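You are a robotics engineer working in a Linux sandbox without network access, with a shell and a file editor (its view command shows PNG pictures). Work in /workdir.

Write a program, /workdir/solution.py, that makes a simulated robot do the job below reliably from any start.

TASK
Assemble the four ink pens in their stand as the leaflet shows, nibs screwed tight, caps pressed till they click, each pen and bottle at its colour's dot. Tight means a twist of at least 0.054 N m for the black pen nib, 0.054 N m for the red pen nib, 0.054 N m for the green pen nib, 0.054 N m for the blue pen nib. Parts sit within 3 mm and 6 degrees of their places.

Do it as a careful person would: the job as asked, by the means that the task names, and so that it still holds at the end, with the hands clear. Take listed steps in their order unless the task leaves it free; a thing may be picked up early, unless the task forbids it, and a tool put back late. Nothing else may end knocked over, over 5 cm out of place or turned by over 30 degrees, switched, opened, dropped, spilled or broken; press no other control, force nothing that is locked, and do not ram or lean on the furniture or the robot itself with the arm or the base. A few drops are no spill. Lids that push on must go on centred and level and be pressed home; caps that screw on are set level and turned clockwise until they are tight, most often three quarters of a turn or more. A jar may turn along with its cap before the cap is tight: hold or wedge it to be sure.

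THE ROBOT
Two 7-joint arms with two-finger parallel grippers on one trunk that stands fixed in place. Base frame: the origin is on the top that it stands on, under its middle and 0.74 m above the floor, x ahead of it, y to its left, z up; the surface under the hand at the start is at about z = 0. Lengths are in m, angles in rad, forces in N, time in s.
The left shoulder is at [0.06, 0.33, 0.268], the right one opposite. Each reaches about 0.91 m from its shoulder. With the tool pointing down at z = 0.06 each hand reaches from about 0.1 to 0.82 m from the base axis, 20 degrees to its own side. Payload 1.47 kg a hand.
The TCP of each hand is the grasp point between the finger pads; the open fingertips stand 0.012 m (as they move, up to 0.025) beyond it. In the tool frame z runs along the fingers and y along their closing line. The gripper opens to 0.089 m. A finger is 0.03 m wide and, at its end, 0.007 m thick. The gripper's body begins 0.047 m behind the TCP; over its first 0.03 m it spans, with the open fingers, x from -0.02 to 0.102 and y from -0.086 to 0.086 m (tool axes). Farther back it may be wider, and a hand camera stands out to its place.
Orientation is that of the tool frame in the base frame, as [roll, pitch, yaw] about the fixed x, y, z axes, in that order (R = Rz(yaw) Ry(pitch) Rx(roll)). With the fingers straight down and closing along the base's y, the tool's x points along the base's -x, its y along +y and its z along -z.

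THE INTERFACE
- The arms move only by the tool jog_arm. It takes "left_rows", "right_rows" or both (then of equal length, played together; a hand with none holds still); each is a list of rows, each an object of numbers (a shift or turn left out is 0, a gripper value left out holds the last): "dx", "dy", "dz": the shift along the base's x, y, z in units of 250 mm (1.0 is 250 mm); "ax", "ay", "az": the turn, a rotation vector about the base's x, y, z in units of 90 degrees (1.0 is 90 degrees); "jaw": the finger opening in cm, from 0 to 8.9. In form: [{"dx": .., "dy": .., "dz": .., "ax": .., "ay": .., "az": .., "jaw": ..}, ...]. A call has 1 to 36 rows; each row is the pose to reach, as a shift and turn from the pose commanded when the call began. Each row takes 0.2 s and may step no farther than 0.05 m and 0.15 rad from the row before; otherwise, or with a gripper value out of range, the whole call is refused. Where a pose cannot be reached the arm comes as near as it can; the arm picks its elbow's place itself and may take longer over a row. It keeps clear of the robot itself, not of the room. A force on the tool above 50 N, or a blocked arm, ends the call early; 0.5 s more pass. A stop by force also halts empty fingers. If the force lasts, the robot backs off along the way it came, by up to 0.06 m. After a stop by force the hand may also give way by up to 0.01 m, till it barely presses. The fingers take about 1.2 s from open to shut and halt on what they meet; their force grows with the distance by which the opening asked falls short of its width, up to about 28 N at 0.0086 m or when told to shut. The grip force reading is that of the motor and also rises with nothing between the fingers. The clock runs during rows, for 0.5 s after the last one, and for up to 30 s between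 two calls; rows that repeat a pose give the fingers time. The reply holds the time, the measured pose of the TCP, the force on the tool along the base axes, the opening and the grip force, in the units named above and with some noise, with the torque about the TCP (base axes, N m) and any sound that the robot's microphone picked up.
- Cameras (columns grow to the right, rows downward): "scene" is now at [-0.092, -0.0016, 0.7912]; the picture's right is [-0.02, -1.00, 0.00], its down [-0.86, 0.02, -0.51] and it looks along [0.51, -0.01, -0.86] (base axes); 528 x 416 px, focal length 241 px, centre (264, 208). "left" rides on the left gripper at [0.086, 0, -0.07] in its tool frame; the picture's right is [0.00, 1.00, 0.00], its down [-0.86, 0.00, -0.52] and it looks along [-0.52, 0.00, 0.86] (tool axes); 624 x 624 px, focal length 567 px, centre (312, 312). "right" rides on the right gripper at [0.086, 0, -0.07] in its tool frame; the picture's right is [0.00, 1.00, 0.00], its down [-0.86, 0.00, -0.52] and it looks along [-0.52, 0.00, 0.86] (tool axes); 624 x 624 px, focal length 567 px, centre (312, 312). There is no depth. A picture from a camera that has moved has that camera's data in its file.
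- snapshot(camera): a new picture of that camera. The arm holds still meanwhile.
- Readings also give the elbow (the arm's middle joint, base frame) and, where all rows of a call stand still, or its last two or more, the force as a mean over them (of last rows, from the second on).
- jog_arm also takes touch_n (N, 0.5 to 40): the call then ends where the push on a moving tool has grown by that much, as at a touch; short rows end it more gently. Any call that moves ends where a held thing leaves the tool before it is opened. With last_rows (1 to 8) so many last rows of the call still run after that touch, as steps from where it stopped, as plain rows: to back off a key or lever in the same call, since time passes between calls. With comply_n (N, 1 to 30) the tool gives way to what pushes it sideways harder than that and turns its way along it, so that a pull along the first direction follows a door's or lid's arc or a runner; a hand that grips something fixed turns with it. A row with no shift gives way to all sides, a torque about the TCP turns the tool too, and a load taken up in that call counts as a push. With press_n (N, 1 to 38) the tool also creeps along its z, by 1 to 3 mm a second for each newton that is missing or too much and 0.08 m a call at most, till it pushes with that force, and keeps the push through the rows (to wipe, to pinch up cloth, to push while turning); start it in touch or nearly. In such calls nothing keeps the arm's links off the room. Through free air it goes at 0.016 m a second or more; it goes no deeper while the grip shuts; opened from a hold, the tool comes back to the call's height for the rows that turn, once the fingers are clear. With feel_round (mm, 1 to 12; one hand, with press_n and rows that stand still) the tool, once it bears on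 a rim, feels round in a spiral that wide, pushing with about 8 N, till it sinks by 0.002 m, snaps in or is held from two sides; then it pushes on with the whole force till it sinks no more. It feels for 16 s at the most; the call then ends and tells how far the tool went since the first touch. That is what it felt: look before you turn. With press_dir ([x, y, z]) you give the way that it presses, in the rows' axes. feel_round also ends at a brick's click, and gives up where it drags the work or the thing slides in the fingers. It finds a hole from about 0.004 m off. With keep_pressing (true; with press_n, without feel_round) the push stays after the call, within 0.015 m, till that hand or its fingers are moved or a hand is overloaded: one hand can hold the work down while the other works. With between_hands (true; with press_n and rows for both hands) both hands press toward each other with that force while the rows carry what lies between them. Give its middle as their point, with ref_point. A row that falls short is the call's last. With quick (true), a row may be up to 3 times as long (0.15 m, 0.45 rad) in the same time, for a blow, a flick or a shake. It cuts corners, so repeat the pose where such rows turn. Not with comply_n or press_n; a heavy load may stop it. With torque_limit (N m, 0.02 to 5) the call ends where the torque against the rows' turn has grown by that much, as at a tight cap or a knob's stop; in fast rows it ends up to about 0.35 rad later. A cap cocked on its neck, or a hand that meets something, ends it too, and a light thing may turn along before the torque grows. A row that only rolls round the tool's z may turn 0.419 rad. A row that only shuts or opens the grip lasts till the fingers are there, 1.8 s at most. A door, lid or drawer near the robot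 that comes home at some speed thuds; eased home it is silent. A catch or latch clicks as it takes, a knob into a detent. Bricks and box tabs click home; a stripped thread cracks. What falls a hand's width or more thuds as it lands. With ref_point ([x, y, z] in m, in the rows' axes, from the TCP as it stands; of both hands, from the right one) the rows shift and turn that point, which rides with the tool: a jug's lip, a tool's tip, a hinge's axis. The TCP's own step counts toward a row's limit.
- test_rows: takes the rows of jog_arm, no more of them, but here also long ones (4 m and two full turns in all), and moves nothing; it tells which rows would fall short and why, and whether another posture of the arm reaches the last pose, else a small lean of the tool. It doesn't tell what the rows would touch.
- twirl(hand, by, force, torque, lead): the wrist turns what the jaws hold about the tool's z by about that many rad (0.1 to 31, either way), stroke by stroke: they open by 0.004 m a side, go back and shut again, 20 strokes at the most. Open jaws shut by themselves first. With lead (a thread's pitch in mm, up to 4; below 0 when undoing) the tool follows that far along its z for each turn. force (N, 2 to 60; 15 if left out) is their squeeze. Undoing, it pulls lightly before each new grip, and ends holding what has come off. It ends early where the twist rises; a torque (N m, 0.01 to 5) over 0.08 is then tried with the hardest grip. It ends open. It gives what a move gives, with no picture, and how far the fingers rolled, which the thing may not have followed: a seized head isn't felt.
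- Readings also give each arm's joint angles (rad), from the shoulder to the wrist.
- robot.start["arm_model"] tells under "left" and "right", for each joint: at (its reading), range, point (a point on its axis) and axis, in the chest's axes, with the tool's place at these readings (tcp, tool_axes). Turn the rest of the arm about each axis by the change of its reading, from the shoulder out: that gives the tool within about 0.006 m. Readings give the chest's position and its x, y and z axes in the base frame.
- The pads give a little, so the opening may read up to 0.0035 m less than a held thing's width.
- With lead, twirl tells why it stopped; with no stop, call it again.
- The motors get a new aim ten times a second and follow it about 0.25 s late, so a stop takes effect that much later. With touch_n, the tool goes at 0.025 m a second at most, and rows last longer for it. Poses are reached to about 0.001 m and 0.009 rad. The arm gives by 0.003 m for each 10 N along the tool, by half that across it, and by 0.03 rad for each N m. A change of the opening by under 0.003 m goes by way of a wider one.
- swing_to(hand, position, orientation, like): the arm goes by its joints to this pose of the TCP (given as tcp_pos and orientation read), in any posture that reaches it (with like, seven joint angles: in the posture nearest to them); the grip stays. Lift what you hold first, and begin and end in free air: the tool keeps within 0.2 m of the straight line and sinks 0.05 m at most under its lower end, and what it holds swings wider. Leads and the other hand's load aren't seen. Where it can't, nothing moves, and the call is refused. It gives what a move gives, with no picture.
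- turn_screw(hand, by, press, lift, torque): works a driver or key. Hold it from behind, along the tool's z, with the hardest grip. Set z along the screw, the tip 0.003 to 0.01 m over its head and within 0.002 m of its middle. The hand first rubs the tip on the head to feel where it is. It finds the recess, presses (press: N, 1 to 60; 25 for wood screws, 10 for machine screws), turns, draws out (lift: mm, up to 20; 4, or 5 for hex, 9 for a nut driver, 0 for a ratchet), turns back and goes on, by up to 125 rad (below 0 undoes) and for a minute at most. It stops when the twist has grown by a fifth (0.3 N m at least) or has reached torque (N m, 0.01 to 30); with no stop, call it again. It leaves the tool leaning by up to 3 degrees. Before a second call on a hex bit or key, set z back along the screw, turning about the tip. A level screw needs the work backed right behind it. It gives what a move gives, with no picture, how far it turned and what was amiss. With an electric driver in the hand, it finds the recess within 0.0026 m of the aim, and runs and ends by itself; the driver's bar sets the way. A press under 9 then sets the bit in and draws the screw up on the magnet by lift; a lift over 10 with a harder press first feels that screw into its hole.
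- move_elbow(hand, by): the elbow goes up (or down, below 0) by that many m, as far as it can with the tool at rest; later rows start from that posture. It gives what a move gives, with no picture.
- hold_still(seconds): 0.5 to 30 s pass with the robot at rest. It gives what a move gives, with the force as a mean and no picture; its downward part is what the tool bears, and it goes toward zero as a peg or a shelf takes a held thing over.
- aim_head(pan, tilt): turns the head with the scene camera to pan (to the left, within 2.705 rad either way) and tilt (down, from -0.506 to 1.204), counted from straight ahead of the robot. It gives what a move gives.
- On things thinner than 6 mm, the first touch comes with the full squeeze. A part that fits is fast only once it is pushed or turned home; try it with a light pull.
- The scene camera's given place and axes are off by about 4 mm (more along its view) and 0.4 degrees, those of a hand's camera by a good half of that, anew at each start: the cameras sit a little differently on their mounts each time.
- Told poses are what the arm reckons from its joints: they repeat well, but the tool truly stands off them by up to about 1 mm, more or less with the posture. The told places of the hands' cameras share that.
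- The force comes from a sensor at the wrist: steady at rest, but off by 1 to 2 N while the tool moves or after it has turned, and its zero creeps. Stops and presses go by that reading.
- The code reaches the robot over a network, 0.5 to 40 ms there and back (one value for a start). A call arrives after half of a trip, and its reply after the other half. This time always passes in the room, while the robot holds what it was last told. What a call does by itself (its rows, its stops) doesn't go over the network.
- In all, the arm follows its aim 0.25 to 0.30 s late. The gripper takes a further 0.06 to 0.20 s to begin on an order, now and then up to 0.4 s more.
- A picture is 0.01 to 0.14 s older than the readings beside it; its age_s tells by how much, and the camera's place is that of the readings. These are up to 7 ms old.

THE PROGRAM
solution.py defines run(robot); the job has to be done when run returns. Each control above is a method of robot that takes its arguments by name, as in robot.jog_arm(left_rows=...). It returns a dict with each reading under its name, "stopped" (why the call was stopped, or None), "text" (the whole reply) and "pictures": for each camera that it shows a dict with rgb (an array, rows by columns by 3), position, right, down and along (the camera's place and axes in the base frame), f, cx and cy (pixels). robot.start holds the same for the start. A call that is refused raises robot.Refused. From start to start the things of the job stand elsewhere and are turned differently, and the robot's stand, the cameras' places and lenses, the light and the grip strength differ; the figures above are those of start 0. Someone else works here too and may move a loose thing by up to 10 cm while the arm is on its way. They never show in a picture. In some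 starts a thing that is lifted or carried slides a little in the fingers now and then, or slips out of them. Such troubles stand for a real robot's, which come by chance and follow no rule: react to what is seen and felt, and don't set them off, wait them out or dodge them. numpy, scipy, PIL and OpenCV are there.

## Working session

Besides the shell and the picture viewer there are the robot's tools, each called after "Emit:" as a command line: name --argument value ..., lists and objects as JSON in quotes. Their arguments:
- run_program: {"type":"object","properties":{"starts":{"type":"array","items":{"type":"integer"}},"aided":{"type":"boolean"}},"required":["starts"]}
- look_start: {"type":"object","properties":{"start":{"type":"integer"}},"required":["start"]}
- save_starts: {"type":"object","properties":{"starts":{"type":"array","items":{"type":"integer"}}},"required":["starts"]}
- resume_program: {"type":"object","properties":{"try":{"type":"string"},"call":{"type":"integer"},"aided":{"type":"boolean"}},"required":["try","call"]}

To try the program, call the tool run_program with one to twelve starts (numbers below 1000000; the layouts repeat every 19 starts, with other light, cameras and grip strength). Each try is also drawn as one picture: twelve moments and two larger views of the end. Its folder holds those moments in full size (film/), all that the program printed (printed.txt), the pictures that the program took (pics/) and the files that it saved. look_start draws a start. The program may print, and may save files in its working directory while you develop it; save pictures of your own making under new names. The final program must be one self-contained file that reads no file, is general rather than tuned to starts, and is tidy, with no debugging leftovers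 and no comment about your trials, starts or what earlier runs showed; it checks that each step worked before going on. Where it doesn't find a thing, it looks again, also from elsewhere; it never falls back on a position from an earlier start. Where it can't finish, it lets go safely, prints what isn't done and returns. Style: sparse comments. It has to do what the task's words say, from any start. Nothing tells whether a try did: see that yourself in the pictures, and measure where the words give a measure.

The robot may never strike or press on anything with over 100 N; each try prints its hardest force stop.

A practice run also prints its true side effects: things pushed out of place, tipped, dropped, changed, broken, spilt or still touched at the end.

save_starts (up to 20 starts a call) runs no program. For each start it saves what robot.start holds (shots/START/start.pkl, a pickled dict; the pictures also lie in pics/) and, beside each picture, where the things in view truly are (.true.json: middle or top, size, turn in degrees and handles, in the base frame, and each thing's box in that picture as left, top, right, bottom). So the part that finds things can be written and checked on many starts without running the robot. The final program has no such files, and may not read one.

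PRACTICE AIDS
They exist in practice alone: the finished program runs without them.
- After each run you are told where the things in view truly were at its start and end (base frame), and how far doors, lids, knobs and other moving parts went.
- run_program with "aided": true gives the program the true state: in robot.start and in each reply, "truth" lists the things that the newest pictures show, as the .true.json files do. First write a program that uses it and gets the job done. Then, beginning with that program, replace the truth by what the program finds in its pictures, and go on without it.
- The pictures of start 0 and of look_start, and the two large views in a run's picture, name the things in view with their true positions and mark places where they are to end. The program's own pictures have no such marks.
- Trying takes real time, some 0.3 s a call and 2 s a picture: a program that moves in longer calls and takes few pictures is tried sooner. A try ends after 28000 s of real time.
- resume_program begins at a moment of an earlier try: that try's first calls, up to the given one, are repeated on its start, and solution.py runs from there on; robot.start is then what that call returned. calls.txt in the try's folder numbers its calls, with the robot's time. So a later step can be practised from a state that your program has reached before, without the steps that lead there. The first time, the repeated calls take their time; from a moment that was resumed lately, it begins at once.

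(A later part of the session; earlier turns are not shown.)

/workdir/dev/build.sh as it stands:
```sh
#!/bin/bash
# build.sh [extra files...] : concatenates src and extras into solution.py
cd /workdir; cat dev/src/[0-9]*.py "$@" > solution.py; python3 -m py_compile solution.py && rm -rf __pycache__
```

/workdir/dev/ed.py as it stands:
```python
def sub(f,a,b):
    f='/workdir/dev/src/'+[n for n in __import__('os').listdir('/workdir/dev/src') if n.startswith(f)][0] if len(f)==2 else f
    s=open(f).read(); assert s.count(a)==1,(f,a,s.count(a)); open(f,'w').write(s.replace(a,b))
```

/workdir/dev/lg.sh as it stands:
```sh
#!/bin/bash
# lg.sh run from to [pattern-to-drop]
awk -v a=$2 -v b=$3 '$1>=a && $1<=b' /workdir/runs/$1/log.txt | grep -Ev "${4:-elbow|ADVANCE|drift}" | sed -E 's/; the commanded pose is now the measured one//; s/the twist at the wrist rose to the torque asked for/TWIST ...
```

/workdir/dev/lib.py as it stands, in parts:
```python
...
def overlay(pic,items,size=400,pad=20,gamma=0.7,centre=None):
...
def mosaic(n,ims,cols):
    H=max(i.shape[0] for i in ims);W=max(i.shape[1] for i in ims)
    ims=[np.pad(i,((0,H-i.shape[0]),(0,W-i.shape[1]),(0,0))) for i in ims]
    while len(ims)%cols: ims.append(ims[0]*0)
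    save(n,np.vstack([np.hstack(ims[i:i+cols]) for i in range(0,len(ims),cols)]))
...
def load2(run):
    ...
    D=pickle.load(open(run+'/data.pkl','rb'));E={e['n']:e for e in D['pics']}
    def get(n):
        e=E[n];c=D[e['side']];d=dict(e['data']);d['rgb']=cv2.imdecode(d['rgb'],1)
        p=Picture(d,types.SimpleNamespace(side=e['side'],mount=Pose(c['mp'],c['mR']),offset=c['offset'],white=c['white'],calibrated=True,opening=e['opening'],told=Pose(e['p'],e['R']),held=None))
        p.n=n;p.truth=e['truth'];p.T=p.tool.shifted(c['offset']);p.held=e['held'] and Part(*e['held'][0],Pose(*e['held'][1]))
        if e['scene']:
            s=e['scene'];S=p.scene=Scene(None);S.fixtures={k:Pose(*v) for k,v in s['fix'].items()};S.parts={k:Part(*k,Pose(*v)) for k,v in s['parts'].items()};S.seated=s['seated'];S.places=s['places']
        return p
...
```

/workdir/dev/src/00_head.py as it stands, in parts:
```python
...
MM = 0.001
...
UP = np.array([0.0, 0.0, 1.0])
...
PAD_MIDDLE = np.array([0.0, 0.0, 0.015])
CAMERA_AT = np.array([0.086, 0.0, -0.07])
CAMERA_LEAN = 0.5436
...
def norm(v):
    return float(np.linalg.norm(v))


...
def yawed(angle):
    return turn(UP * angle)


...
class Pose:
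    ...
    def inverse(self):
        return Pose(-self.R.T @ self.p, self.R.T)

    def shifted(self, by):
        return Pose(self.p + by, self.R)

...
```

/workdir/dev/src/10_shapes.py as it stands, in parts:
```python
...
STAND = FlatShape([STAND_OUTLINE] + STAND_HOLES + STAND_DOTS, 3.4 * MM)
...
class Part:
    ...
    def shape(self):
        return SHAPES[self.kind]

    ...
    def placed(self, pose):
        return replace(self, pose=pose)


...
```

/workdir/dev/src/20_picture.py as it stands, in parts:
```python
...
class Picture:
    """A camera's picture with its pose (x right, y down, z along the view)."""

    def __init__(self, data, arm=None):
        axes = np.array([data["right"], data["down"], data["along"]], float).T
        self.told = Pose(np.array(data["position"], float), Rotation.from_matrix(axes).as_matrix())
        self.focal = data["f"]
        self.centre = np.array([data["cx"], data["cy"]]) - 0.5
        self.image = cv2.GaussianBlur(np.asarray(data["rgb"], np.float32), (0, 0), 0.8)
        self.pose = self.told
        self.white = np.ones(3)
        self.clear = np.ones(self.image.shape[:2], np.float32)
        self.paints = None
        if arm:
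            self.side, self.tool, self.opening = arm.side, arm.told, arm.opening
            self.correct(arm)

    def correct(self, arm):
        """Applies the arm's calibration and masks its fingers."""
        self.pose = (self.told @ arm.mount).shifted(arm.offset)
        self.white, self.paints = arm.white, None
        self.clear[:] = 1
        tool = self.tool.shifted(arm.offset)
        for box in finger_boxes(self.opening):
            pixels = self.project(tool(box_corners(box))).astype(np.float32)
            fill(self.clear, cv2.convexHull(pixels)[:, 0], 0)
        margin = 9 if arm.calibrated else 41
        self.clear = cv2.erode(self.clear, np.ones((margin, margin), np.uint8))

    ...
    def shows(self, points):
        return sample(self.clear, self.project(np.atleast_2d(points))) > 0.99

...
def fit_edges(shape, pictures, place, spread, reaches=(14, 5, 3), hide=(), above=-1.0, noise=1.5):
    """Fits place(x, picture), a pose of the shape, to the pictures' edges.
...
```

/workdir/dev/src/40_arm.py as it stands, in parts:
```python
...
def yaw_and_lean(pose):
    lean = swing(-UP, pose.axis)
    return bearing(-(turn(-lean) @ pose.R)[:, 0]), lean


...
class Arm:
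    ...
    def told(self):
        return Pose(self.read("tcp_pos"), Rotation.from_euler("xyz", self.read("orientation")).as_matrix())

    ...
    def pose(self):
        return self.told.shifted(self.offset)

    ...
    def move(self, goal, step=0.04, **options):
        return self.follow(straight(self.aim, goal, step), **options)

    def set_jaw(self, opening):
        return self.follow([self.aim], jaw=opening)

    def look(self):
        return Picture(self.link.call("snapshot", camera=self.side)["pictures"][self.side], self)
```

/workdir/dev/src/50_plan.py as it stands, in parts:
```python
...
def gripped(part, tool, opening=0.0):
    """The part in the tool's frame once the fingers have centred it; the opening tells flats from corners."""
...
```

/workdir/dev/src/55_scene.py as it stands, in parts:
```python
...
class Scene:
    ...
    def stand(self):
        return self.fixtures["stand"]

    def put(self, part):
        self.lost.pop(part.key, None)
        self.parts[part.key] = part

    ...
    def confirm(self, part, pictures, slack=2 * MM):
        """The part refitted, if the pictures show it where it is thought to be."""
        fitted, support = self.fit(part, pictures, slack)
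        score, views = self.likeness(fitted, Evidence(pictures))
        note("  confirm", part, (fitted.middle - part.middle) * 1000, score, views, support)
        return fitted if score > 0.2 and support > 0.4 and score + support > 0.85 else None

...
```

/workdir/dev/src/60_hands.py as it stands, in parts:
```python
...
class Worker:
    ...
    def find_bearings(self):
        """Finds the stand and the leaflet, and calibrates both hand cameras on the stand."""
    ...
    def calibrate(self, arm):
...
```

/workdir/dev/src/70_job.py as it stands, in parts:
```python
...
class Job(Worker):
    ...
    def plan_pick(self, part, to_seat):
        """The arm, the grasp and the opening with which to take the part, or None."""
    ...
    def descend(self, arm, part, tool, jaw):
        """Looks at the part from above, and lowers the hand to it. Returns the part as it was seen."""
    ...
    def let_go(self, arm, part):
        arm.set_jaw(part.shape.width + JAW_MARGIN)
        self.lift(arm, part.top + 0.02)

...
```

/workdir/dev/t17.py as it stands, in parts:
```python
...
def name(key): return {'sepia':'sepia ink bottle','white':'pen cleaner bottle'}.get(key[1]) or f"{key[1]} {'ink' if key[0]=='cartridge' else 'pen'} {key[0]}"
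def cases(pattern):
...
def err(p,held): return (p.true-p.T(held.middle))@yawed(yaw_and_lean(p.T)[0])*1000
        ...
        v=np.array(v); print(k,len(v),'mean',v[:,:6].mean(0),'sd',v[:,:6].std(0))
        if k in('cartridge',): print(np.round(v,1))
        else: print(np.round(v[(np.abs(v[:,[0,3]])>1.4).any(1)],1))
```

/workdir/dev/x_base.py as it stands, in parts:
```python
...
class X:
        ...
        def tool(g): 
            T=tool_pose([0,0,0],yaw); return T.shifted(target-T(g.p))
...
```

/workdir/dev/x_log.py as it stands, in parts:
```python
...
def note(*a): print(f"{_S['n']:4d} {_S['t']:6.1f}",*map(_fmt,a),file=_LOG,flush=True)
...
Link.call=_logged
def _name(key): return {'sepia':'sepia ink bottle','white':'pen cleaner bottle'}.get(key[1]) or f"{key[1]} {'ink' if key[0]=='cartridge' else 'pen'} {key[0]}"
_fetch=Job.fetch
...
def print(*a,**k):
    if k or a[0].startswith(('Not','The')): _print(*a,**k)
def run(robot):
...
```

```bash
cd /workdir/dev && cat > t18.py <<'E'
from t17 import *
for pat in ('015_start10','015_start14','015_start4'):
  D,E,get=load2(pat); H={h[0]:h for h in D['hist']}; print(pat,D['right']['offset']*1000)
  for p in cases(pat):
    if p.held.kind not in('nib','cap') or norm(yaw_and_lean(p.T)[1])>0.1: continue
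    b=p.before; t=[t for t in b.truth if t['name']==name(p.held.key)]
    if not t: continue
    seen=b.scene.confirm(b.scene.parts[p.held.key],[b],3*MM)
    Y=yawed(yaw_and_lean(b.T)[0])
    r=H[b.n+3][3]; G=Pose(np.array(r['right_tcp_pos'])+D['right']['offset'],Rotation.from_euler('xyz',r['right_orientation']).as_matrix())
    print(p.n,p.held.kind,'true-seen',(t[0]['centre']-seen.middle)@Y*1000,'err',err(p,p.held),'lean',yaw_and_lean(b.T)[1][:2]@Y[:2,:2]*1000,yaw_and_lean(G)[1][:2]@Y[:2,:2]*1000,'yaw %.1f %.1f'%(yaw_and_lean(b.T)[0],yaw_and_lean(p.T)[0]),'G^-1 true',G.inverse()(t[0]['centre'])*1000,p.T.inverse()(p.true)*1000)
E
python3 t18.py | sed -E 's/ +/ /g'
```

```text
015_start10 [0.29 1.72 0.59]
201 nib true-seen [ 0.25 0.8 -0.04] err [ 3.04 0.36 -0.14] lean [-3.59 -3. ] [2.59 3. ] yaw 2.6 -1.6 G^-1 true [-0.12 0.61 10.89] [-2.91 0.36 10.97]
381 cap true-seen [-0.25 0.25 0.29] err [ 2.9 -0.06 -0.11] lean [-1.59 -2. ] [ 6.59 -2. ] yaw 1.5 -1.6 G^-1 true [ 0.07 0.26 19.89] [-3.07 -0.06 20.29]
403 cap true-seen [0.64 0.44 0.24] err [ 2.18 0.44 -0.06] lean [-1.59 -0. ] [ 0.41 -0. ] yaw 2.9 -1.6 G^-1 true [-0.19 0.38 20.79] [-1.74 0.44 21.08]
015_start14 [ 2.23 -0.7 0.82]
161 nib true-seen [0.05 1. 0.16] err [-1.68 -0.72 0.25] lean [3.59 3. ] [3.59 1. ] yaw 1.9 -1.6 G^-1 true [ 0.37 1.14 10.62] [ 2.09 -0.72 10.54]
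184 nib true-seen [ 0.22 -0.83 0.15] err [-1.26 -0.82 0.75] lean [-0.59 5. ] [ 1.59 -5. ] yaw -2.0 -1.6 G^-1 true [-0.43 -0.38 10.42] [ 1.04 -0.82 9.82]
313 cap true-seen [-0.11 1.02 0.17] err [-1.73 -1.62 0.47] lean [0.41 5. ] [-1.59 -4. ] yaw 1.5 -1.6 G^-1 true [ 0.32 1.45 20.82] [ 1.94 -1.62 20.52]
335 cap true-seen [0.23 1.36 0.31] err [-1.77 -0.68 0. ] lean [-0.59 -9. ] [-0.59 0. ] yaw 1.6 -1.6 G^-1 true [ 0.01 2.04 20.42] [ 2. -0.68 20.73]
419 cap true-seen [0.52 0.61 0.14] err [-1.75 -2.06 0.04] lean [-1.59 0. ] [-0.59 0. ] yaw 2.4 -1.6 G^-1 true [-0.31 1.3 20.42] [ 1.97 -2.06 20.53]
015_start4 [-0.26 -1.73 0.24]
168 nib true-seen [0.71 0.08 0.31] err [-1.49 0.37 0.91] lean [-3.59 4. ] [-0.59 2. ] yaw 1.4 -1.6 G^-1 true [-0.39 -0.18 10.54] [1.81 0.37 9.95]
413 cap true-seen [ 0.94 -0.24 -0.04] err [-1.6 0.36 -0.04] lean [1.59 4. ] [-0.41 -7. ] yaw 1.6 -1.6 G^-1 true [-0.77 -0.2 20.85] [ 1.77 0.36 20.83]
```

```bash
cd /workdir/dev && python3 - <<'E'
from ed import sub
sub('/workdir/dev/x_log.py',"if k or a[0].startswith","if k or str(a[0]).startswith")
E
cat > x_grip.py <<'E'

def _work(self):
    self.find_bearings()
    for key in [('cap','green'),('nib','red'),('cartridge','green'),('barrel','red')]:
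        part=self.scene.parts[key]; arm,grasp,jaw=self.plan_pick(part,True)
        note('PART',key)
        seen=self.descend(arm,part,grasp,jaw); self.scene.put(seen)
        low=arm.aim
        arm.look(); note('low')
        for h in (0.03,0.06,0.11,0.2):
            arm.move(low.shifted(UP*h)); arm.look()
        arm.move(low,0.01); arm.look()
        arm.set_jaw(0); arm.held=gripped(seen,arm.pose,arm.opening); arm.look(); note('shut')
        arm.move(low.shifted(UP*0.03),0.01); arm.look(); note('lifted')
        arm.move(low.shifted(UP*0.11),0.02); arm.look(); note('lifted')
        arm.move(low,0.005,touch_n=3); arm.held=None; self.let_go(arm,seen)
Job.work=_work
E
./build.sh dev/x_log.py dev/x_grip.py
```

```text
(no output)
```

Emit:
run_program --starts '[10,14]' --aided true

```text
start 10: the program ran to its end; ended at 204 s after 144 calls; force stops 0; side effects: none; picture: runs/016_start10/film.png
truly, at the start (base frame, m): black pen barrel middle [0.323, 0.275, 0.048], turned -87.0 degrees; red pen barrel middle [0.375, 0.278, 0.048], turned -87.0 degrees; green pen barrel middle [0.219, 0.27, 0.048], turned -87.0 degrees; blue pen barrel middle [0.271, 0.272, 0.048], turned -87.0 degrees; sepia ink bottle middle [0.385, -0.301, 0.032], turned 2.0 degrees; pen cleaner bottle middle [0.403, 0.054, 0.032], turned -119.0 degrees; black pen nib middle [0.349, -0.308, 0.007], turned 150.0 degrees; red pen cap middle [0.288, -0.48, 0.01], turned 3.0 degrees; green pen cap middle [0.326, -0.51, 0.024], turned -32.0 degrees; blue pen cap middle [0.358, -0.438, 0.036], turned 13.0 degrees; leaflet middle [0.605, -0.162, 0.133], turned -85.0 degrees; barrel holder middle [0.299, 0.248, 0.013], turned -87.0 degrees; nib holder middle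 [0.311, -0.404, 0.011], turned -86.0 degrees
truly, at the end (base frame, m): black pen barrel middle [0.323, 0.276, 0.048], turned -87.0 degrees; black ink cartridge middle [0.274, 0.221, 0.044], turned -87.0 degrees; red pen barrel middle [0.376, 0.28, 0.048], turned -88.0 degrees; green pen barrel middle [0.219, 0.27, 0.048], turned -87.0 degrees; green ink cartridge middle [0.378, 0.228, 0.044], turned -87.0 degrees; blue pen barrel middle [0.271, 0.273, 0.048], turned -87.0 degrees; blue ink cartridge middle [0.326, 0.224, 0.044], turned -87.0 degrees; sepia ink bottle middle [0.385, -0.301, 0.032], turned 2.0 degrees; pen cleaner bottle middle [0.403, 0.054, 0.032], turned -119.0 degrees; black pen cap middle [0.194, -0.474, 0.01], turned -52.0 degrees; red pen cap middle [0.288, -0.48, 0.01], turned 3.0 degrees; green pen cap middle [0.326, -0.511, 0.024], turned -32.0 degrees; blue pen cap middle [0.358, -0.438, 0.036], turned 13.0 degrees; barrel holder middle [0.299, 0.248, 0.013], turned -87.0 degrees; nib holder middle [0.311, -0.404, 0.011], turned -86.0 degrees

start 14: the program ran to its end; ended at 210 s after 144 calls; force stops 0; side effects: none; picture: runs/016_start14/film.png
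truly, at the start (base frame, m): black pen barrel middle [0.285, 0.209, 0.048], turned -57.0 degrees; black ink cartridge middle [0.269, 0.137, 0.044], turned -57.0 degrees; red pen barrel middle [0.329, 0.237, 0.048], turned -57.0 degrees; green pen barrel middle [0.197, 0.153, 0.048], turned -57.0 degrees; green ink cartridge middle [0.357, 0.193, 0.044], turned -57.0 degrees; blue pen barrel middle [0.241, 0.181, 0.048], turned -57.0 degrees; blue ink cartridge middle [0.313, 0.165, 0.044], turned -57.0 degrees; sepia ink bottle middle [0.375, -0.266, 0.032], turned -172.0 degrees; pen cleaner bottle middle [0.457, -0.124, 0.032], turned 90.0 degrees; black pen nib middle [0.403, -0.369, 0.033], turned -90.0 degrees; red pen nib middle [0.351, -0.369, 0.033], turned -90.0 degrees; green pen nib middle [0.275, -0.314, 0.007], turned -12.0 degrees; green pen cap middle [0.348, -0.443, 0.036], turned 83.0 degrees; blue pen nib middle [0.239, -0.316, 0.021], turned 174.0 degrees; blue pen cap middle [0.45, -0.454, 0.024], turned 61.0 degrees; leaflet middle [0.624, -0.094, 0.133], turned -92.0 degrees
truly, at the end (base frame, m): black pen barrel middle [0.285, 0.209, 0.048], turned -57.0 degrees; black ink cartridge middle [0.269, 0.137, 0.044], turned -57.0 degrees; red pen barrel middle [0.329, 0.236, 0.048], turned -57.0 degrees; green pen barrel middle [0.197, 0.153, 0.048], turned -57.0 degrees; green ink cartridge middle [0.357, 0.193, 0.044], turned -57.0 degrees; blue pen barrel middle [0.241, 0.181, 0.048], turned -57.0 degrees; blue ink cartridge middle [0.313, 0.165, 0.044], turned -57.0 degrees; sepia ink bottle middle [0.375, -0.266, 0.032], turned -172.0 degrees; pen cleaner bottle middle [0.457, -0.124, 0.032], turned 90.0 degrees; red pen cap middle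 [0.292, -0.497, 0.024], turned 43.0 degrees; green pen nib middle [0.275, -0.314, 0.007], turned -12.0 degrees; green pen cap middle [0.347, -0.442, 0.036], turned 82.0 degrees; blue pen nib middle [0.239, -0.316, 0.021], turned 174.0 degrees; blue pen cap middle [0.45, -0.454, 0.024], turned 61.0 degrees; barrel holder middle [0.277, 0.173, 0.013], turned -57.0 degrees; nib holder middle [0.325, -0.395, 0.011], turned -90.0 degrees
```

```bash
cd /workdir/dev && cat > t19.py <<'E'
from t17 import *
for run in ('016_start10','016_start14'):
    D,E,get=load2(run); ns=sorted(E)[-40:]
    for i,key in enumerate([('cap','green'),('nib','red'),('cartridge','green'),('barrel','red')]):
        P=[get(n) for n in ns[10*i:10*i+10]]; part=P[1].scene.parts[key]; Y=yawed(yaw_and_lean(P[1].T)[0]); o=[]
        for p in P:
            q=part.placed(p.T@p.held.pose) if p.held else part
            x,su=fit_edges(q.shape,[p],lambda x,_:q.pose.shifted(x),[3*MM,3*MM,0.01*MM],(24,10,4,3),above=0.03 if i>1 and not p.held else -1)
            t=[t for t in p.truth if t['name']==name(key)]
            tr=(t[0]['centre']-q.middle)@Y*1000 if t else [0,0,0]
            o.append('%s%3.0f: %4.1f %4.1f (%4.1f %4.1f)'%('H' if p.held else ' ',(p.T.p[2]-P[1].T.p[2])*1000,*(x@Y*1000)[:2],tr[0],tr[2]))
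        print(run,key,'lean %.2f'%norm(yaw_and_lean(P[1].T)[1])); print(' |'.join(o[:5])); print(' |'.join(o[5:]))
E
python3 t19.py
```

```text
016_start10 ('cap', 'green') lean 0.00
  85:  0.0  0.0 (-0.6  0.1) |   0:  0.4  0.1 (-0.6  0.1) |  30: -0.5  0.4 (-0.6  0.1) |  61: -0.1  0.0 (-0.6  0.1) | 110: -0.1  0.1 (-0.6  0.1)
 200: -1.2  0.3 (-0.6  0.1) |   0:  0.6 -0.2 (-0.6  0.1) |H  0:  0.5  1.0 (-0.2  0.1) |H 30:  0.7  1.2 (-0.6  0.1) |H110:  0.1  0.9 (-0.2  0.7)
016_start10 ('nib', 'red') lean 0.00
  86:  0.0  0.0 (-0.1  0.2) |   0:  0.1  0.0 (-0.1  0.2) |  30:  0.4  0.1 (-0.1  0.2) |  60: -0.0 -0.1 (-0.1  0.2) | 111:  0.1 -0.1 (-0.1  0.2)
 200: -0.1  0.2 (-0.1  0.2) |   0:  0.1 -0.0 (-0.1  0.2) |H  0:  0.1  0.8 (-0.6  0.2) |H 31:  0.3  0.9 (-0.0 -0.2) |H111:  0.2  1.0 (-0.5  0.4)
016_start10 ('cartridge', 'green') lean 0.00
  40:  0.0  0.0 (-0.5  0.3) |   0:  0.5  0.6 (-0.5  0.3) |  30:  0.2  0.5 (-0.5  0.3) |  59: -0.2  0.6 (-0.5  0.3) | 110: -0.5  0.9 (-0.5  0.3)
 200: -1.0  1.2 (-0.5  0.3) |  -0:  0.4  0.5 (-0.5  0.3) |H -0:  0.3 -0.7 (-0.6  0.3) |H 31:  0.7 -1.0 (-0.1  0.4) |H110:  0.4 -1.1 (-1.1  0.4)
016_start10 ('barrel', 'red') lean 0.00
  43:  0.0  0.0 (-0.7  0.3) |   0:  0.5  0.1 (-0.7  0.3) |  30:  0.0  0.1 (-0.7  0.3) |  60: -0.5  0.2 (-0.7  0.3) | 110: -0.9  0.5 (-0.7  0.3)
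 201: -1.3  0.9 (-0.7  0.3) |  -0:  0.7  0.1 (-0.7  0.3) |H -0:  0.3 -0.6 (-0.7  0.3) |H 31: -0.1 -0.7 (-0.2  0.4) |H110:  0.6 -0.6 (-0.3  0.8)
016_start14 ('cap', 'green') lean 0.00
  73: -0.0  0.0 (-0.4  0.2) |   0:  0.2  0.2 (-0.4  0.2) |  30: -0.1  0.2 (-0.4  0.2) |  60:  0.3  0.1 (-0.4  0.2) | 111:  0.2 -0.1 (-0.4  0.2)
 200:  0.2 -0.1 (-0.4  0.2) |  -0:  0.4  0.0 (-0.4  0.2) |H -0:  0.4  1.7 (-0.5  0.2) |H 30: -0.4  1.2 (-0.8  0.6) |H111: -0.6  1.0 (-0.1  0.3)
016_start14 ('nib', 'red') lean 0.00
  86:  0.0 -0.0 ( 0.8  0.2) |   0: -0.1  0.0 ( 0.8  0.2) |  30: -0.0  0.2 ( 0.8  0.2) |  60:  0.2  0.0 ( 0.8  0.2) | 109:  0.1  0.0 ( 0.8  0.2)
 200:  0.5 -0.1 ( 0.8  0.2) |  -0: -0.0  0.1 ( 0.8  0.2) |H -0:  0.1  0.0 ( 0.8  0.2) |H 30: -0.3 -0.2 ( 0.6 -0.1) |H111: -0.4  0.0 ( 0.5 -0.1)
016_start14 ('cartridge', 'green') lean 0.00
  40: -0.0  0.0 ( 0.6 -0.1) |   0: -0.0  0.2 ( 0.6 -0.1) |  30:  0.1  0.3 ( 0.6 -0.1) |  60: -0.2 -0.0 ( 0.6 -0.1) | 110: -0.2 -0.1 ( 0.6 -0.1)
 200: -0.3 -0.3 ( 0.6 -0.1) |   0:  0.2  0.1 ( 0.6 -0.1) |H  0:  0.2  0.3 ( 0.6 -0.1) |H 31: -0.3  0.5 ( 0.5  0.1) |H110:  0.1  0.2 ( 0.4 -0.2)
016_start14 ('barrel', 'red') lean 0.00
  43:  0.0  0.0 ( 0.4 -0.3) |   0: -0.2  0.2 ( 0.4 -0.3) |  30: -0.1  0.2 ( 0.4 -0.3) |  61: -0.2 -0.0 ( 0.4 -0.3) | 110: -0.1 -0.2 ( 0.4 -0.3)
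 200: -0.3 -0.3 ( 0.4 -0.3) |  -0: -0.1 -0.2 ( 0.4 -0.3) |H -0: -0.0  0.4 ( 0.4 -0.3) |H 30: -0.6  0.4 ( 1.0 -0.8) |H110: -0.3  0.4 ( 1.6 -1.1)
```

```bash
cd /workdir/dev && cat > t20.py <<'E'
from t17 import *
ims=[]
for pat in ('015_start10','015_start14'):
  D,E,get=load2(pat); H={h[0]:h for h in D['hist']}
  for p in cases(pat):
    if norm(yaw_and_lean(p.T)[1])>0.1: continue
    q=p.held.placed(p.T@p.held.pose); Y=yawed(yaw_and_lean(p.T)[0])
    x,su=fit_edges(q.shape,[p],lambda x,_:q.pose.shifted(x),[3*MM,3*MM,0.01*MM],(24,10,4,3))
    b=p.before; seen=b.scene.confirm(b.scene.parts[p.held.key],[b],3*MM)
    print(pat,p.n,p.held.key,x@Y*1000,'%.2f'%su,err(p,p.held),p.held.pose.p*1000,(p.tool.inverse()@p.told).p*1000,(b.tool.inverse()@b.told).p*1000,E[b.n]['data'].get('age_s'))
    if p.n in (381,201,313): ims+=[overlay(b,[(seen.shape,seen.pose)],400,30),overlay(p,[(q.shape,q.pose)],400,30)]
mosaic('a',ims,3)
E
python3 t20.py| sed -E 's/ +/ /g'; W=150 ./lg.sh 015_start10 372 383 xx
```

```text
015_start10 56 ('barrel', 'black') [0. 0.75 0. ] 0.69 [-1.69 0.95 0.44] [-0.39 0. 80.16] [ 85.46 0.88 -71.13] [ 84.9 -0.11 -71.13] 0.04
015_start10 69 ('barrel', 'red') [0.82 0.88 0. ] 0.67 [-0.24 0.84 0.08] [-0.27 0. 80.5 ] [ 85.08 0.77 -71.3 ] [ 85.47 -0.86 -71. ] 0.051
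015_start10 108 ('cartridge', 'black') [0.75 0.19 0. ] 0.87 [-0.95 0.19 -0.11] [ 0.08 0. 83.61] [ 84.91 0.39 -71.35] [ 85.18 0.54 -71.12] 0.021
015_start10 134 ('cartridge', 'green') [1.12 0.59 0. ] 0.82 [-0.48 1.2 1.01] [-0.13 -0. 83.13] [ 84.7 0.41 -71.2 ] [ 85.07 -0.82 -71.3 ] 0.044
015_start10 147 ('cartridge', 'blue') [1.02 0.44 0. ] 0.90 [-1.12 0.29 1.15] [-0.18 0. 82.88] [ 84.96 0.62 -70.97] [ 85.39 -0.81 -71.43] 0.047
015_start10 201 ('nib', 'red') [ 2.75 -0.12 0. ] 0.93 [ 3.04 0.36 -0.14] [ 0.08 0. 31.7 ] [ 84.15 0.15 -70.08] [ 86.46 1. -69.96] 0.032
015_start10 381 ('cap', 'green') [ 2.47 -0.47 -0. ] 0.77 [ 2.9 -0.06 -0.11] [-0.13 -0. 44.18] [ 84.4 -0.19 -69.8 ] [ 87.04 -0.09 -70.47] 0.024
015_start10 403 ('cap', 'blue') [ 2.46 -0.05 0. ] 0.79 [ 2.18 0.44 -0.06] [ 0.48 0. 45.02] [ 84.3 0.16 -70.3 ] [ 86.15 1.12 -70.2 ] 0.041
015_start14 55 ('barrel', 'black') [-0.38 -0.42 -0. ] 0.76 [-0.01 -0.42 -0.46] [ 0.52 0. 80.6 ] [ 85.07 -0.77 -71.43] [ 84.74 -0.53 -71.43] 0.026
015_start14 68 ('barrel', 'red') [ 1.61 -1.23 -0. ] 0.76 [ 2.04 -1.26 -0.53] [ 0.22 0. 80.63] [ 84.79 -0.74 -71.19] [ 86.55 0.8 -71.26] 0.031
015_start14 94 ('barrel', 'blue') [ 0.16 -0.87 0. ] 0.92 [-0.08 -0.15 -0.05] [ 0.25 0. 80.51] [ 85.01 -0.82 -71.5 ] [ 84.71 -0.38 -71.33] 0.04
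015_start14 107 ('cartridge', 'black') [ 1.67 -1.09 0. ] 0.83 [ 2.22 -0.98 0.04] [ 0.54 0. 83.1 ] [ 85.25 -0.63 -71.43] [ 86.8 0.49 -71.57] 0.018
015_start14 120 ('cartridge', 'red') [ 1.17 -1.24 0. ] 0.76 [ 1.06 -1.37 0.06] [-0.31 0. 83.52] [ 85.75 -0.95 -71.33] [ 86.71 0.44 -71.13] 0.034
015_start14 133 ('cartridge', 'green') [ 1.77 -0.93 0. ] 0.77 [ 1.1 -1.12 0.38] [-0.42 0. 83.04] [ 85.71 -1.27 -71.7 ] [ 86.87 0.2 -71.47] 0.019
015_start14 146 ('cartridge', 'blue') [ 1.37 -1.28 0. ] 0.86 [ 0.99 -0.72 0.13] [-0.18 0. 83.49] [ 85.55 -1.25 -71.13] [ 86.8 0.48 -71.33] 0.049
015_start14 161 ('nib', 'black') [-2.35 -1.53 -0. ] 0.84 [-1.68 -0.72 0.25] [ 0.41 0. 31.63] [ 86.39 -1.22 -69.9 ] [ 84.59 0.93 -70.24] 0.03
015_start14 184 ('nib', 'red') [-0.88 -1.29 0. ] 0.89 [-1.26 -0.82 0.75] [-0.11 0. 31.42] [ 86.15 -1.17 -69.93] [ 85.67 -1.41 -70.17] 0.016
015_start14 313 ('cap', 'red') [-1.32 -1.66 -0. ] 0.91 [-1.73 -1.62 0.47] [ 0.31 -0. 44.99] [ 86.49 -1.57 -70.06] [ 85.12 1.41 -69.87] 0.023
015_start14 335 ('cap', 'green') [-1.65 -1.17 0. ] 0.86 [-1.77 -0.68 0. ] [ 0.23 0. 44.73] [ 86.43 -0.92 -69.88] [ 85.17 1.44 -69.97] 0.021
015_start14 419 ('cap', 'blue') [-1.78 -1.51 -0. ] 0.81 [-1.75 -2.06 0.04] [ 0.23 0. 44.56] [ 85.83 -1.36 -69.98] [ 84.57 0.71 -69.9 ] 0.024
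 373 944.0 seated? red-cap@[306.4 -53.8 110. ] t0 [-0.34 -0.3 0.29] [ -3.08 -0.59 1000. ] 0.84 0.90 1
 373 944.0 ADVANCE (cap red) red-cap@[306.1 -54.1 110.3] t0 0
 373 944.0 ADVANCE (cap green) green-cap@[ 326.2 -509.4 23.7] t0 0
 373 944.0 plans True (0.00 right 1.53 0.00) 0.03
 375 950.8 confirm green-cap@[ 326.2 -509.4 23.7] t0 [ 0.06 -0.33 -0.01] 0.84 0.83 0.93
 378 956.8 shut 19.60 [-0.13 -0.15 44.18] [ 0.7 -0.7 0.1]
 379 958.1 ADVANCE (cap green) None 1
 381 964.8 true in hand [-3.24 -0.16 0.11] tilt 0
 381 964.8 in hand [-1.89 -0.45 -0.57] -0.02 0.92 0.92 1
 381 964.8 drift [-0.35 0.11 -0. ] 0.88
 383 970.0 lowered 87.73 86.00 [-0.4 -0.2 0.9]
```

View /workdir/pics/a.png

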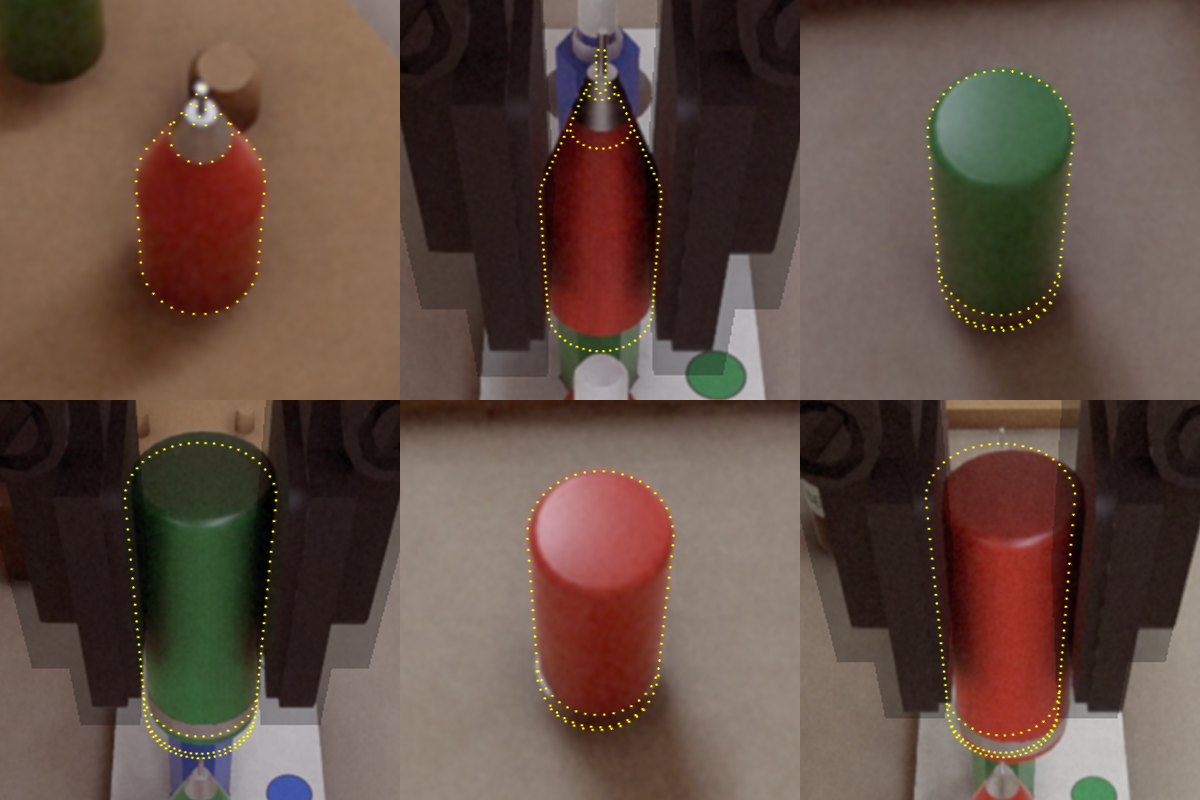

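```bash
cd /workdir/dev && cat > t21.py <<'E'
from lib import *
for run in sorted(glob.glob('/workdir/runs/015_*')):
  D,E,get=load2(run)
  for side in ('left','right'):
    A=[];b=[];rv=[];P=[]
    for e in E.values():
        if e['side']!=side: continue
        d=e['data']; Rc=Rotation.from_matrix(np.array([d['right'],d['down'],d['along']]).T).as_matrix()
        A.append(np.hstack([e['R'],np.eye(3)])); b.append(d['position']-e['p']); rv.append(e['R'].T@Rc); P.append(e['p'])
    A=np.vstack(A);b=np.concatenate(b); x=np.linalg.lstsq(A,b,rcond=None)[0]; r=(b-A@x).reshape(-1,3)
    m=Rotation.from_matrix(rv).mean(); dr=(Rotation.from_matrix(rv)*m.inv()).as_rotvec()
    print(run[-8:],side,len(rv),x*1000,'res',r.std(0)*1000,np.abs(r).max(0)*1000,'rot',dr.std(0)*1000)
print(d['position'],d['along'],e['p'],D['hist'][-1][3]['right_orientation'])
E
python3 t21.py| sed -E 's/ +/ /g'
```

```text
5_start0 left 42 [ 85.69 0.02 -70.34 0.3 -0.76 0.78] res [0.18 0.16 0.17] [0.44 0.35 0.35] rot [0.92 0.68 0.58]
5_start0 right 71 [ 85.69 0.04 -70.22 0.1 1.06 -0.15] res [0.18 0.17 0.16] [0.58 0.4 0.51] rot [0.93 0.96 0.84]
_start10 left 55 [ 85.66 0.03 -70.38 -0.47 0.74 0.79] res [0.15 0.15 0.17] [0.34 0.37 0.51] rot [0.85 0.71 0.77]
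_start10 right 114 [ 85.67 -0.01 -70.29 0.07 -1.13 -0.26] res [0.18 0.18 0.18] [0.46 0.49 0.44] rot [0.79 0.82 0.61]
_start14 left 35 [ 85.67 0.04 -70.23 1.09 0.13 1.16] res [0.16 0.2 0.16] [0.45 0.58 0.5 ] rot [0.91 0.77 0.73]
_start14 right 148 [ 85.65 0. -70.28 -1.26 0.57 -0.28] res [0.17 0.15 0.18] [0.49 0.4 0.62] rot [0.86 0.77 0.57]
_start16 left 37 [ 85.65 0.05 -70.22 0.84 0.2 0.9 ] res [0.17 0.15 0.14] [0.4 0.35 0.32] rot [1.22 1.04 0.78]
_start16 right 117 [ 85.79 0.02 -70.19 -1. 0.33 -0.23] res [0.17 0.17 0.17] [0.44 0.47 0.53] rot [1.03 0.98 0.64]
5_start4 left 35 [ 85.65 -0.05 -70.2 0.17 -0.74 0.83] res [0.15 0.16 0.15] [0.48 0.3 0.42] rot [1.15 1.22 0.69]
5_start4 right 140 [ 85.63 -0. -70.31 0.27 0.97 -0.22] res [0.16 0.16 0.14] [0.43 0.4 0.43] rot [1.27 1.11 0.71]
5_start8 left 121 [ 85.65 -0.02 -70.18 0.57 -0.46 0.85] res [0.15 0.17 0.15] [0.37 0.46 0.43] rot [0.94 0.93 0.57]
5_start8 right 47 [ 85.7 -0. -70.28 -0.36 0.86 -0.2 ] res [0.15 0.17 0.16] [0.4 0.4 0.45] rot [1.04 0.93 0.66]
[ 0.4 -0.22 0.28] [-0.39 0.51 -0.77] [0.17 0.09 0.22] [-3.141, -0.003, 1.244]
```

```bash
cd /workdir/dev && cat > t22.py <<'E'
from lib import *
D,E,get=load2('015_start4'); H={h[0]:h for h in D['hist']}; d=[]
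for n,e in E.items():
    s=e['side']; a,b=H[n-1][3],H[n][3]
    d.append(np.r_[np.subtract(a[s+'_tcp_pos'],b[s+'_tcp_pos']),(Rotation.from_euler('xyz',a[s+'_orientation'])*Rotation.from_euler('xyz',b[s+'_orientation']).inv()).as_rotvec()])
print(np.std(d,0)*1000/2**.5); print(e['data']['along'].tolist(),e['data']['position'].tolist(), b[s+'_tcp_pos'])
from scipy.optimize import least_squares
es=[e for e in E.values() if e['side']=='right']
Rc=Rotation.from_matrix([np.array([e['data'][k] for k in('right','down','along')]).T for e in es]); Rt=Rotation.from_matrix([e['R'] for e in es])
r=least_squares(lambda x:(Rotation.from_rotvec(x[:3])*Rt*Rotation.from_rotvec(x[3:])*Rc.inv()).as_rotvec().ravel(),np.r_[0,0,0,(Rt[0].inv()*Rc[0]).as_rotvec()])
print(r.x[:3]*1000,r.fun.reshape(-1,3).std(0)*1000)
E
python3 t22.py| sed -E 's/ +/ /g'
```

```text
Traceback (most recent call last):
  File "/workdir/dev/t22.py", line 5, in <module>
    d.append(np.r_[np.subtract(a[s+'_tcp_pos'],b[s+'_tcp_pos']),(Rotation.from_euler('xyz',a[s+'_orientation'])*Rotation.from_euler('xyz',b[s+'_orientation']).inv()).as_rotvec()])
                                               ~^^^^^^^^^^^^^^
KeyError: 'left_tcp_pos'
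```

```bash
cd /workdir/dev && python3 - <<'E'
from ed import sub
sub('/workdir/dev/t22.py',"s=e['side']; a,b=H[n-1][3],H[n][3]\n","s='left' if e['side']=='right' else 'right'; a,b=H[n-1][3],H.get(n+1,H[n-1])[3]\n    if s+'_tcp_pos' not in a or s+'_tcp_pos' not in b or norm(np.subtract(a[s+'_tcp_pos'],b[s+'_tcp_pos']))>0.003: continue\n")
E
sed -i "s/e\['data'\]\['along'\].tolist(),e\['data'\]\['position'\].tolist(), b\[s+'_tcp_pos'\]/list(e['data']['along']),list(e['data']['position'])/" t22.py; python3 t22.py| sed -E 's/ +/ /g'
```

```text
[0.03 0.07 0.03 0.18 0.08 0.27]
[np.float64(-0.3648), np.float64(-0.3681), np.float64(-0.8552)] [np.float64(0.2666), np.float64(-0.0953), np.float64(0.2536)]
[0.62 1.63 0.94] [0.62 0.6 0.65]
```

```bash
cd /workdir/dev && cat > t23.py <<'E'
from lib import *
RES={}
for run in sorted(glob.glob('/workdir/runs/015_*')):
  D,E,get=load2(run)
  for side in ('left','right'):
    ns=[n for n in E if E[n]['side']==side and E[n]['scene']][:34]; P=[get(n) for n in ns]; S=P[-1].scene
    P=[p for p in P if p.shows(S.stand(STAND.points)).mean()>0.25 and p.pose.p[2]<0.36]
    C=Rotation.from_matrix([p.tool.R.T@p.told.R for p in P]).mean().as_matrix(); T=[p.told for p in P]
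    for v in 'ABC':
        for p,t in zip(P,T):
            p.told=t if v=='A' else Pose(p.tool(CAMERA_AT),t.R if v=='B' else p.tool.R@C); p.pose=p.told
        m,st,su=calibrate(P,S.stand); r=[]
        for p in P:
            p.pose=p.told@m
            x,s=fit_edges(STAND,[p],lambda x,_:st.shifted(x),np.array([2,2,0.01])*MM,(6,3),p.scene.parts.values())
            if s>0.6: r.append(x[:2])
        RES.setdefault(v,[]).append(np.sqrt(np.mean(np.square(r)))*1000)
for v,r in RES.items(): print(v,np.array(r),np.mean(r))
E
python3 t23.py| sed -E 's/ +/ /g'
```

```text
A [0.14 0.16 0.17 0.16 0.17 0.16 0.18 0.16 0.14 0.17 0.15 0.22] 0.16578441208203024
B [0.14 0.18 0.17 0.17 0.13 0.15 0.21 0.13 0.17 0.19 0.16 0.24] 0.17095032307276392
C [0.14 0.18 0.19 0.19 0.13 0.18 0.17 0.19 0.14 0.18 0.15 0.21] 0.16996780968906647
```

```bash
cd /workdir/dev && python3 - <<'E'
from ed import sub
sub('20','''    """A camera's picture with its pose (x right, y down, z along the view)."""

    def __init__(self, data, arm=None):
        axes = np.array([data["right"], data["down"], data["along"]], float).T
        self.told = Pose(np.array(data["position"], float), Rotation.from_matrix(axes).as_matrix())
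        self.focal = data["f"]
        self.centre = np.array([data["cx"], data["cy"]]) - 0.5
        self.image = cv2.GaussianBlur(np.asarray(data["rgb"], np.float32), (0, 0), 0.8)
        self.pose = self.told
        self.white = np.ones(3)
        self.clear = np.ones(self.image.shape[:2], np.float32)
        self.paints = None
        if arm:
            self.side, self.tool, self.opening = arm.side, arm.told, arm.opening
            self.correct(arm)
''','''    """A hand camera's picture with its pose (x right, y down, z along the view)."""

    def __init__(self, data, arm):
        self.side, self.tool, self.opening = arm.side, arm.told, arm.opening
        axes = np.array([data["right"], data["down"], data["along"]], float).T
        # The camera's place is taken from the tool's reading, so that both share one bias.
        self.told = Pose(self.tool(CAMERA_AT), Rotation.from_matrix(axes).as_matrix())
        self.focal = data["f"]
        self.centre = np.array([data["cx"], data["cy"]]) - 0.5
        self.image = cv2.GaussianBlur(np.asarray(data["rgb"], np.float32), (0, 0), 0.8)
        self.correct(arm)
''')
sub('20',"        self.clear[:] = 1\n","        self.clear = np.ones(self.image.shape[:2], np.float32)\n")
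sub('00',"np.array([0.086, 0.0, -0.07])","np.array([0.0857, 0.0, -0.0703])")
# old runs: shift the tool so that it agrees with the told camera
sub('/workdir/dev/lib.py',"    def get(n):\n","""    D['b']={}
    for side in ('left','right'):
        es=[e for e in E.values() if e['side']==side]
        b=D['b'][side]=np.mean([e['data']['position']-e['p']-e['R']@CAMERA_AT for e in es],0)*(int(run.split('/')[-1][:3])<=16) if es else 0
        for e in es: e['p']=e['p']+b
    def get(n):
""")
sub('/workdir/dev/t17.py',"                yield p\n","""                p.held=p.held.placed(p.held.pose.shifted(-D['b'][p.side]@p.before.T.R*[1,0,1]))
                yield p
""")
sub('/workdir/dev/t17.py',"if k in('cartridge',)","if 0")
sub('/workdir/dev/t17.py',">1.4)",">1.2)")
E
python3 t17.py
```

```text
barrel 24 mean [-0.51  0.04  0.05 -0.4   0.11 -0.18] sd [0.85 0.48 0.48 0.59 0.32 0.52]
[[-1.5  0.5  0.1 -0.2  0.3 -0.1  1.   0.2  0.  84. ]
 [-1.6  0.3  0.5 -1.5  0.2  0.3  1.   0.3 10.  82. ]
 [-3.1  0.1  1.4 -1.4  0.3  0.4  1.   0.3 10.  95. ]
 [-1.5 -1.  -0.1 -0.9 -0.4 -0.6  0.   0.5 16.  87. ]
 [-1.5  0.2 -0.1 -1.5  0.3  0.2  0.   0.3  4.  57. ]]
cartridge 24 mean [-0.5  -0.03  0.13 -0.12  0.03 -0.32] sd [0.67 0.5  0.44 0.85 0.37 0.38]
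[[ -1.6   0.4   0.5  -0.4   0.6  -0.7   0.    0.3  10.  121. ]
 [ -1.4  -0.3   1.2  -0.3  -0.1   0.    0.    0.   10.  147. ]
 [ -1.1  -1.1   0.3  -2.6  -0.4   0.5   0.    0.3  16.  114. ]
 [ -1.7  -0.4   0.4  -0.4  -0.4  -0.5   0.    0.5  16.  129. ]
 [ -1.3   0.9   0.   -0.6   0.7  -0.2   0.    0.2   4.  115. ]
 [  0.   -0.   -0.6  -2.   -0.1  -0.    0.    0.3   8.  112. ]]
nib 20 mean [ 0.06  0.1   0.42 -0.15  0.27  0.5 ] sd [0.59 0.4  0.38 0.45 0.35 0.41]
[[ -1.   -0.1   0.1  -1.3   0.1   0.5   0.    0.5  14.  240. ]
 [  1.2   1.    0.8   0.6   0.7   0.7   0.    0.   16.  170. ]]
cap 24 mean [-3.74 -0.24 -6.72 -4.25 -0.12 -6.59] sd [19.01  1.14 31.66 19.22  1.19 31.8 ]
[[  -0.4   -0.1   -1.    -2.7    0.    -4.2    1.     1.    10.   517. ]
 [   2.2   -0.6   -0.5    2.2   -0.1    4.3   13.     1.4   10.   547. ]
 [ -94.9   -5.5 -158.5  -96.3   -5.6 -159.    90.     1.    10.   595. ]
 [  -1.3    0.2    0.1   -0.9    0.2    0.3    0.     0.5    4.   306. ]]
bottle 2 mean [ 0.49  0.06  0.56  1.7   0.05 -1.06] sd [0.14 0.13 0.21 0.64 0.24 1.09]
[[  0.6  -0.1   0.4   2.3  -0.2  -2.1   0.    0.    0.  437. ]]
```

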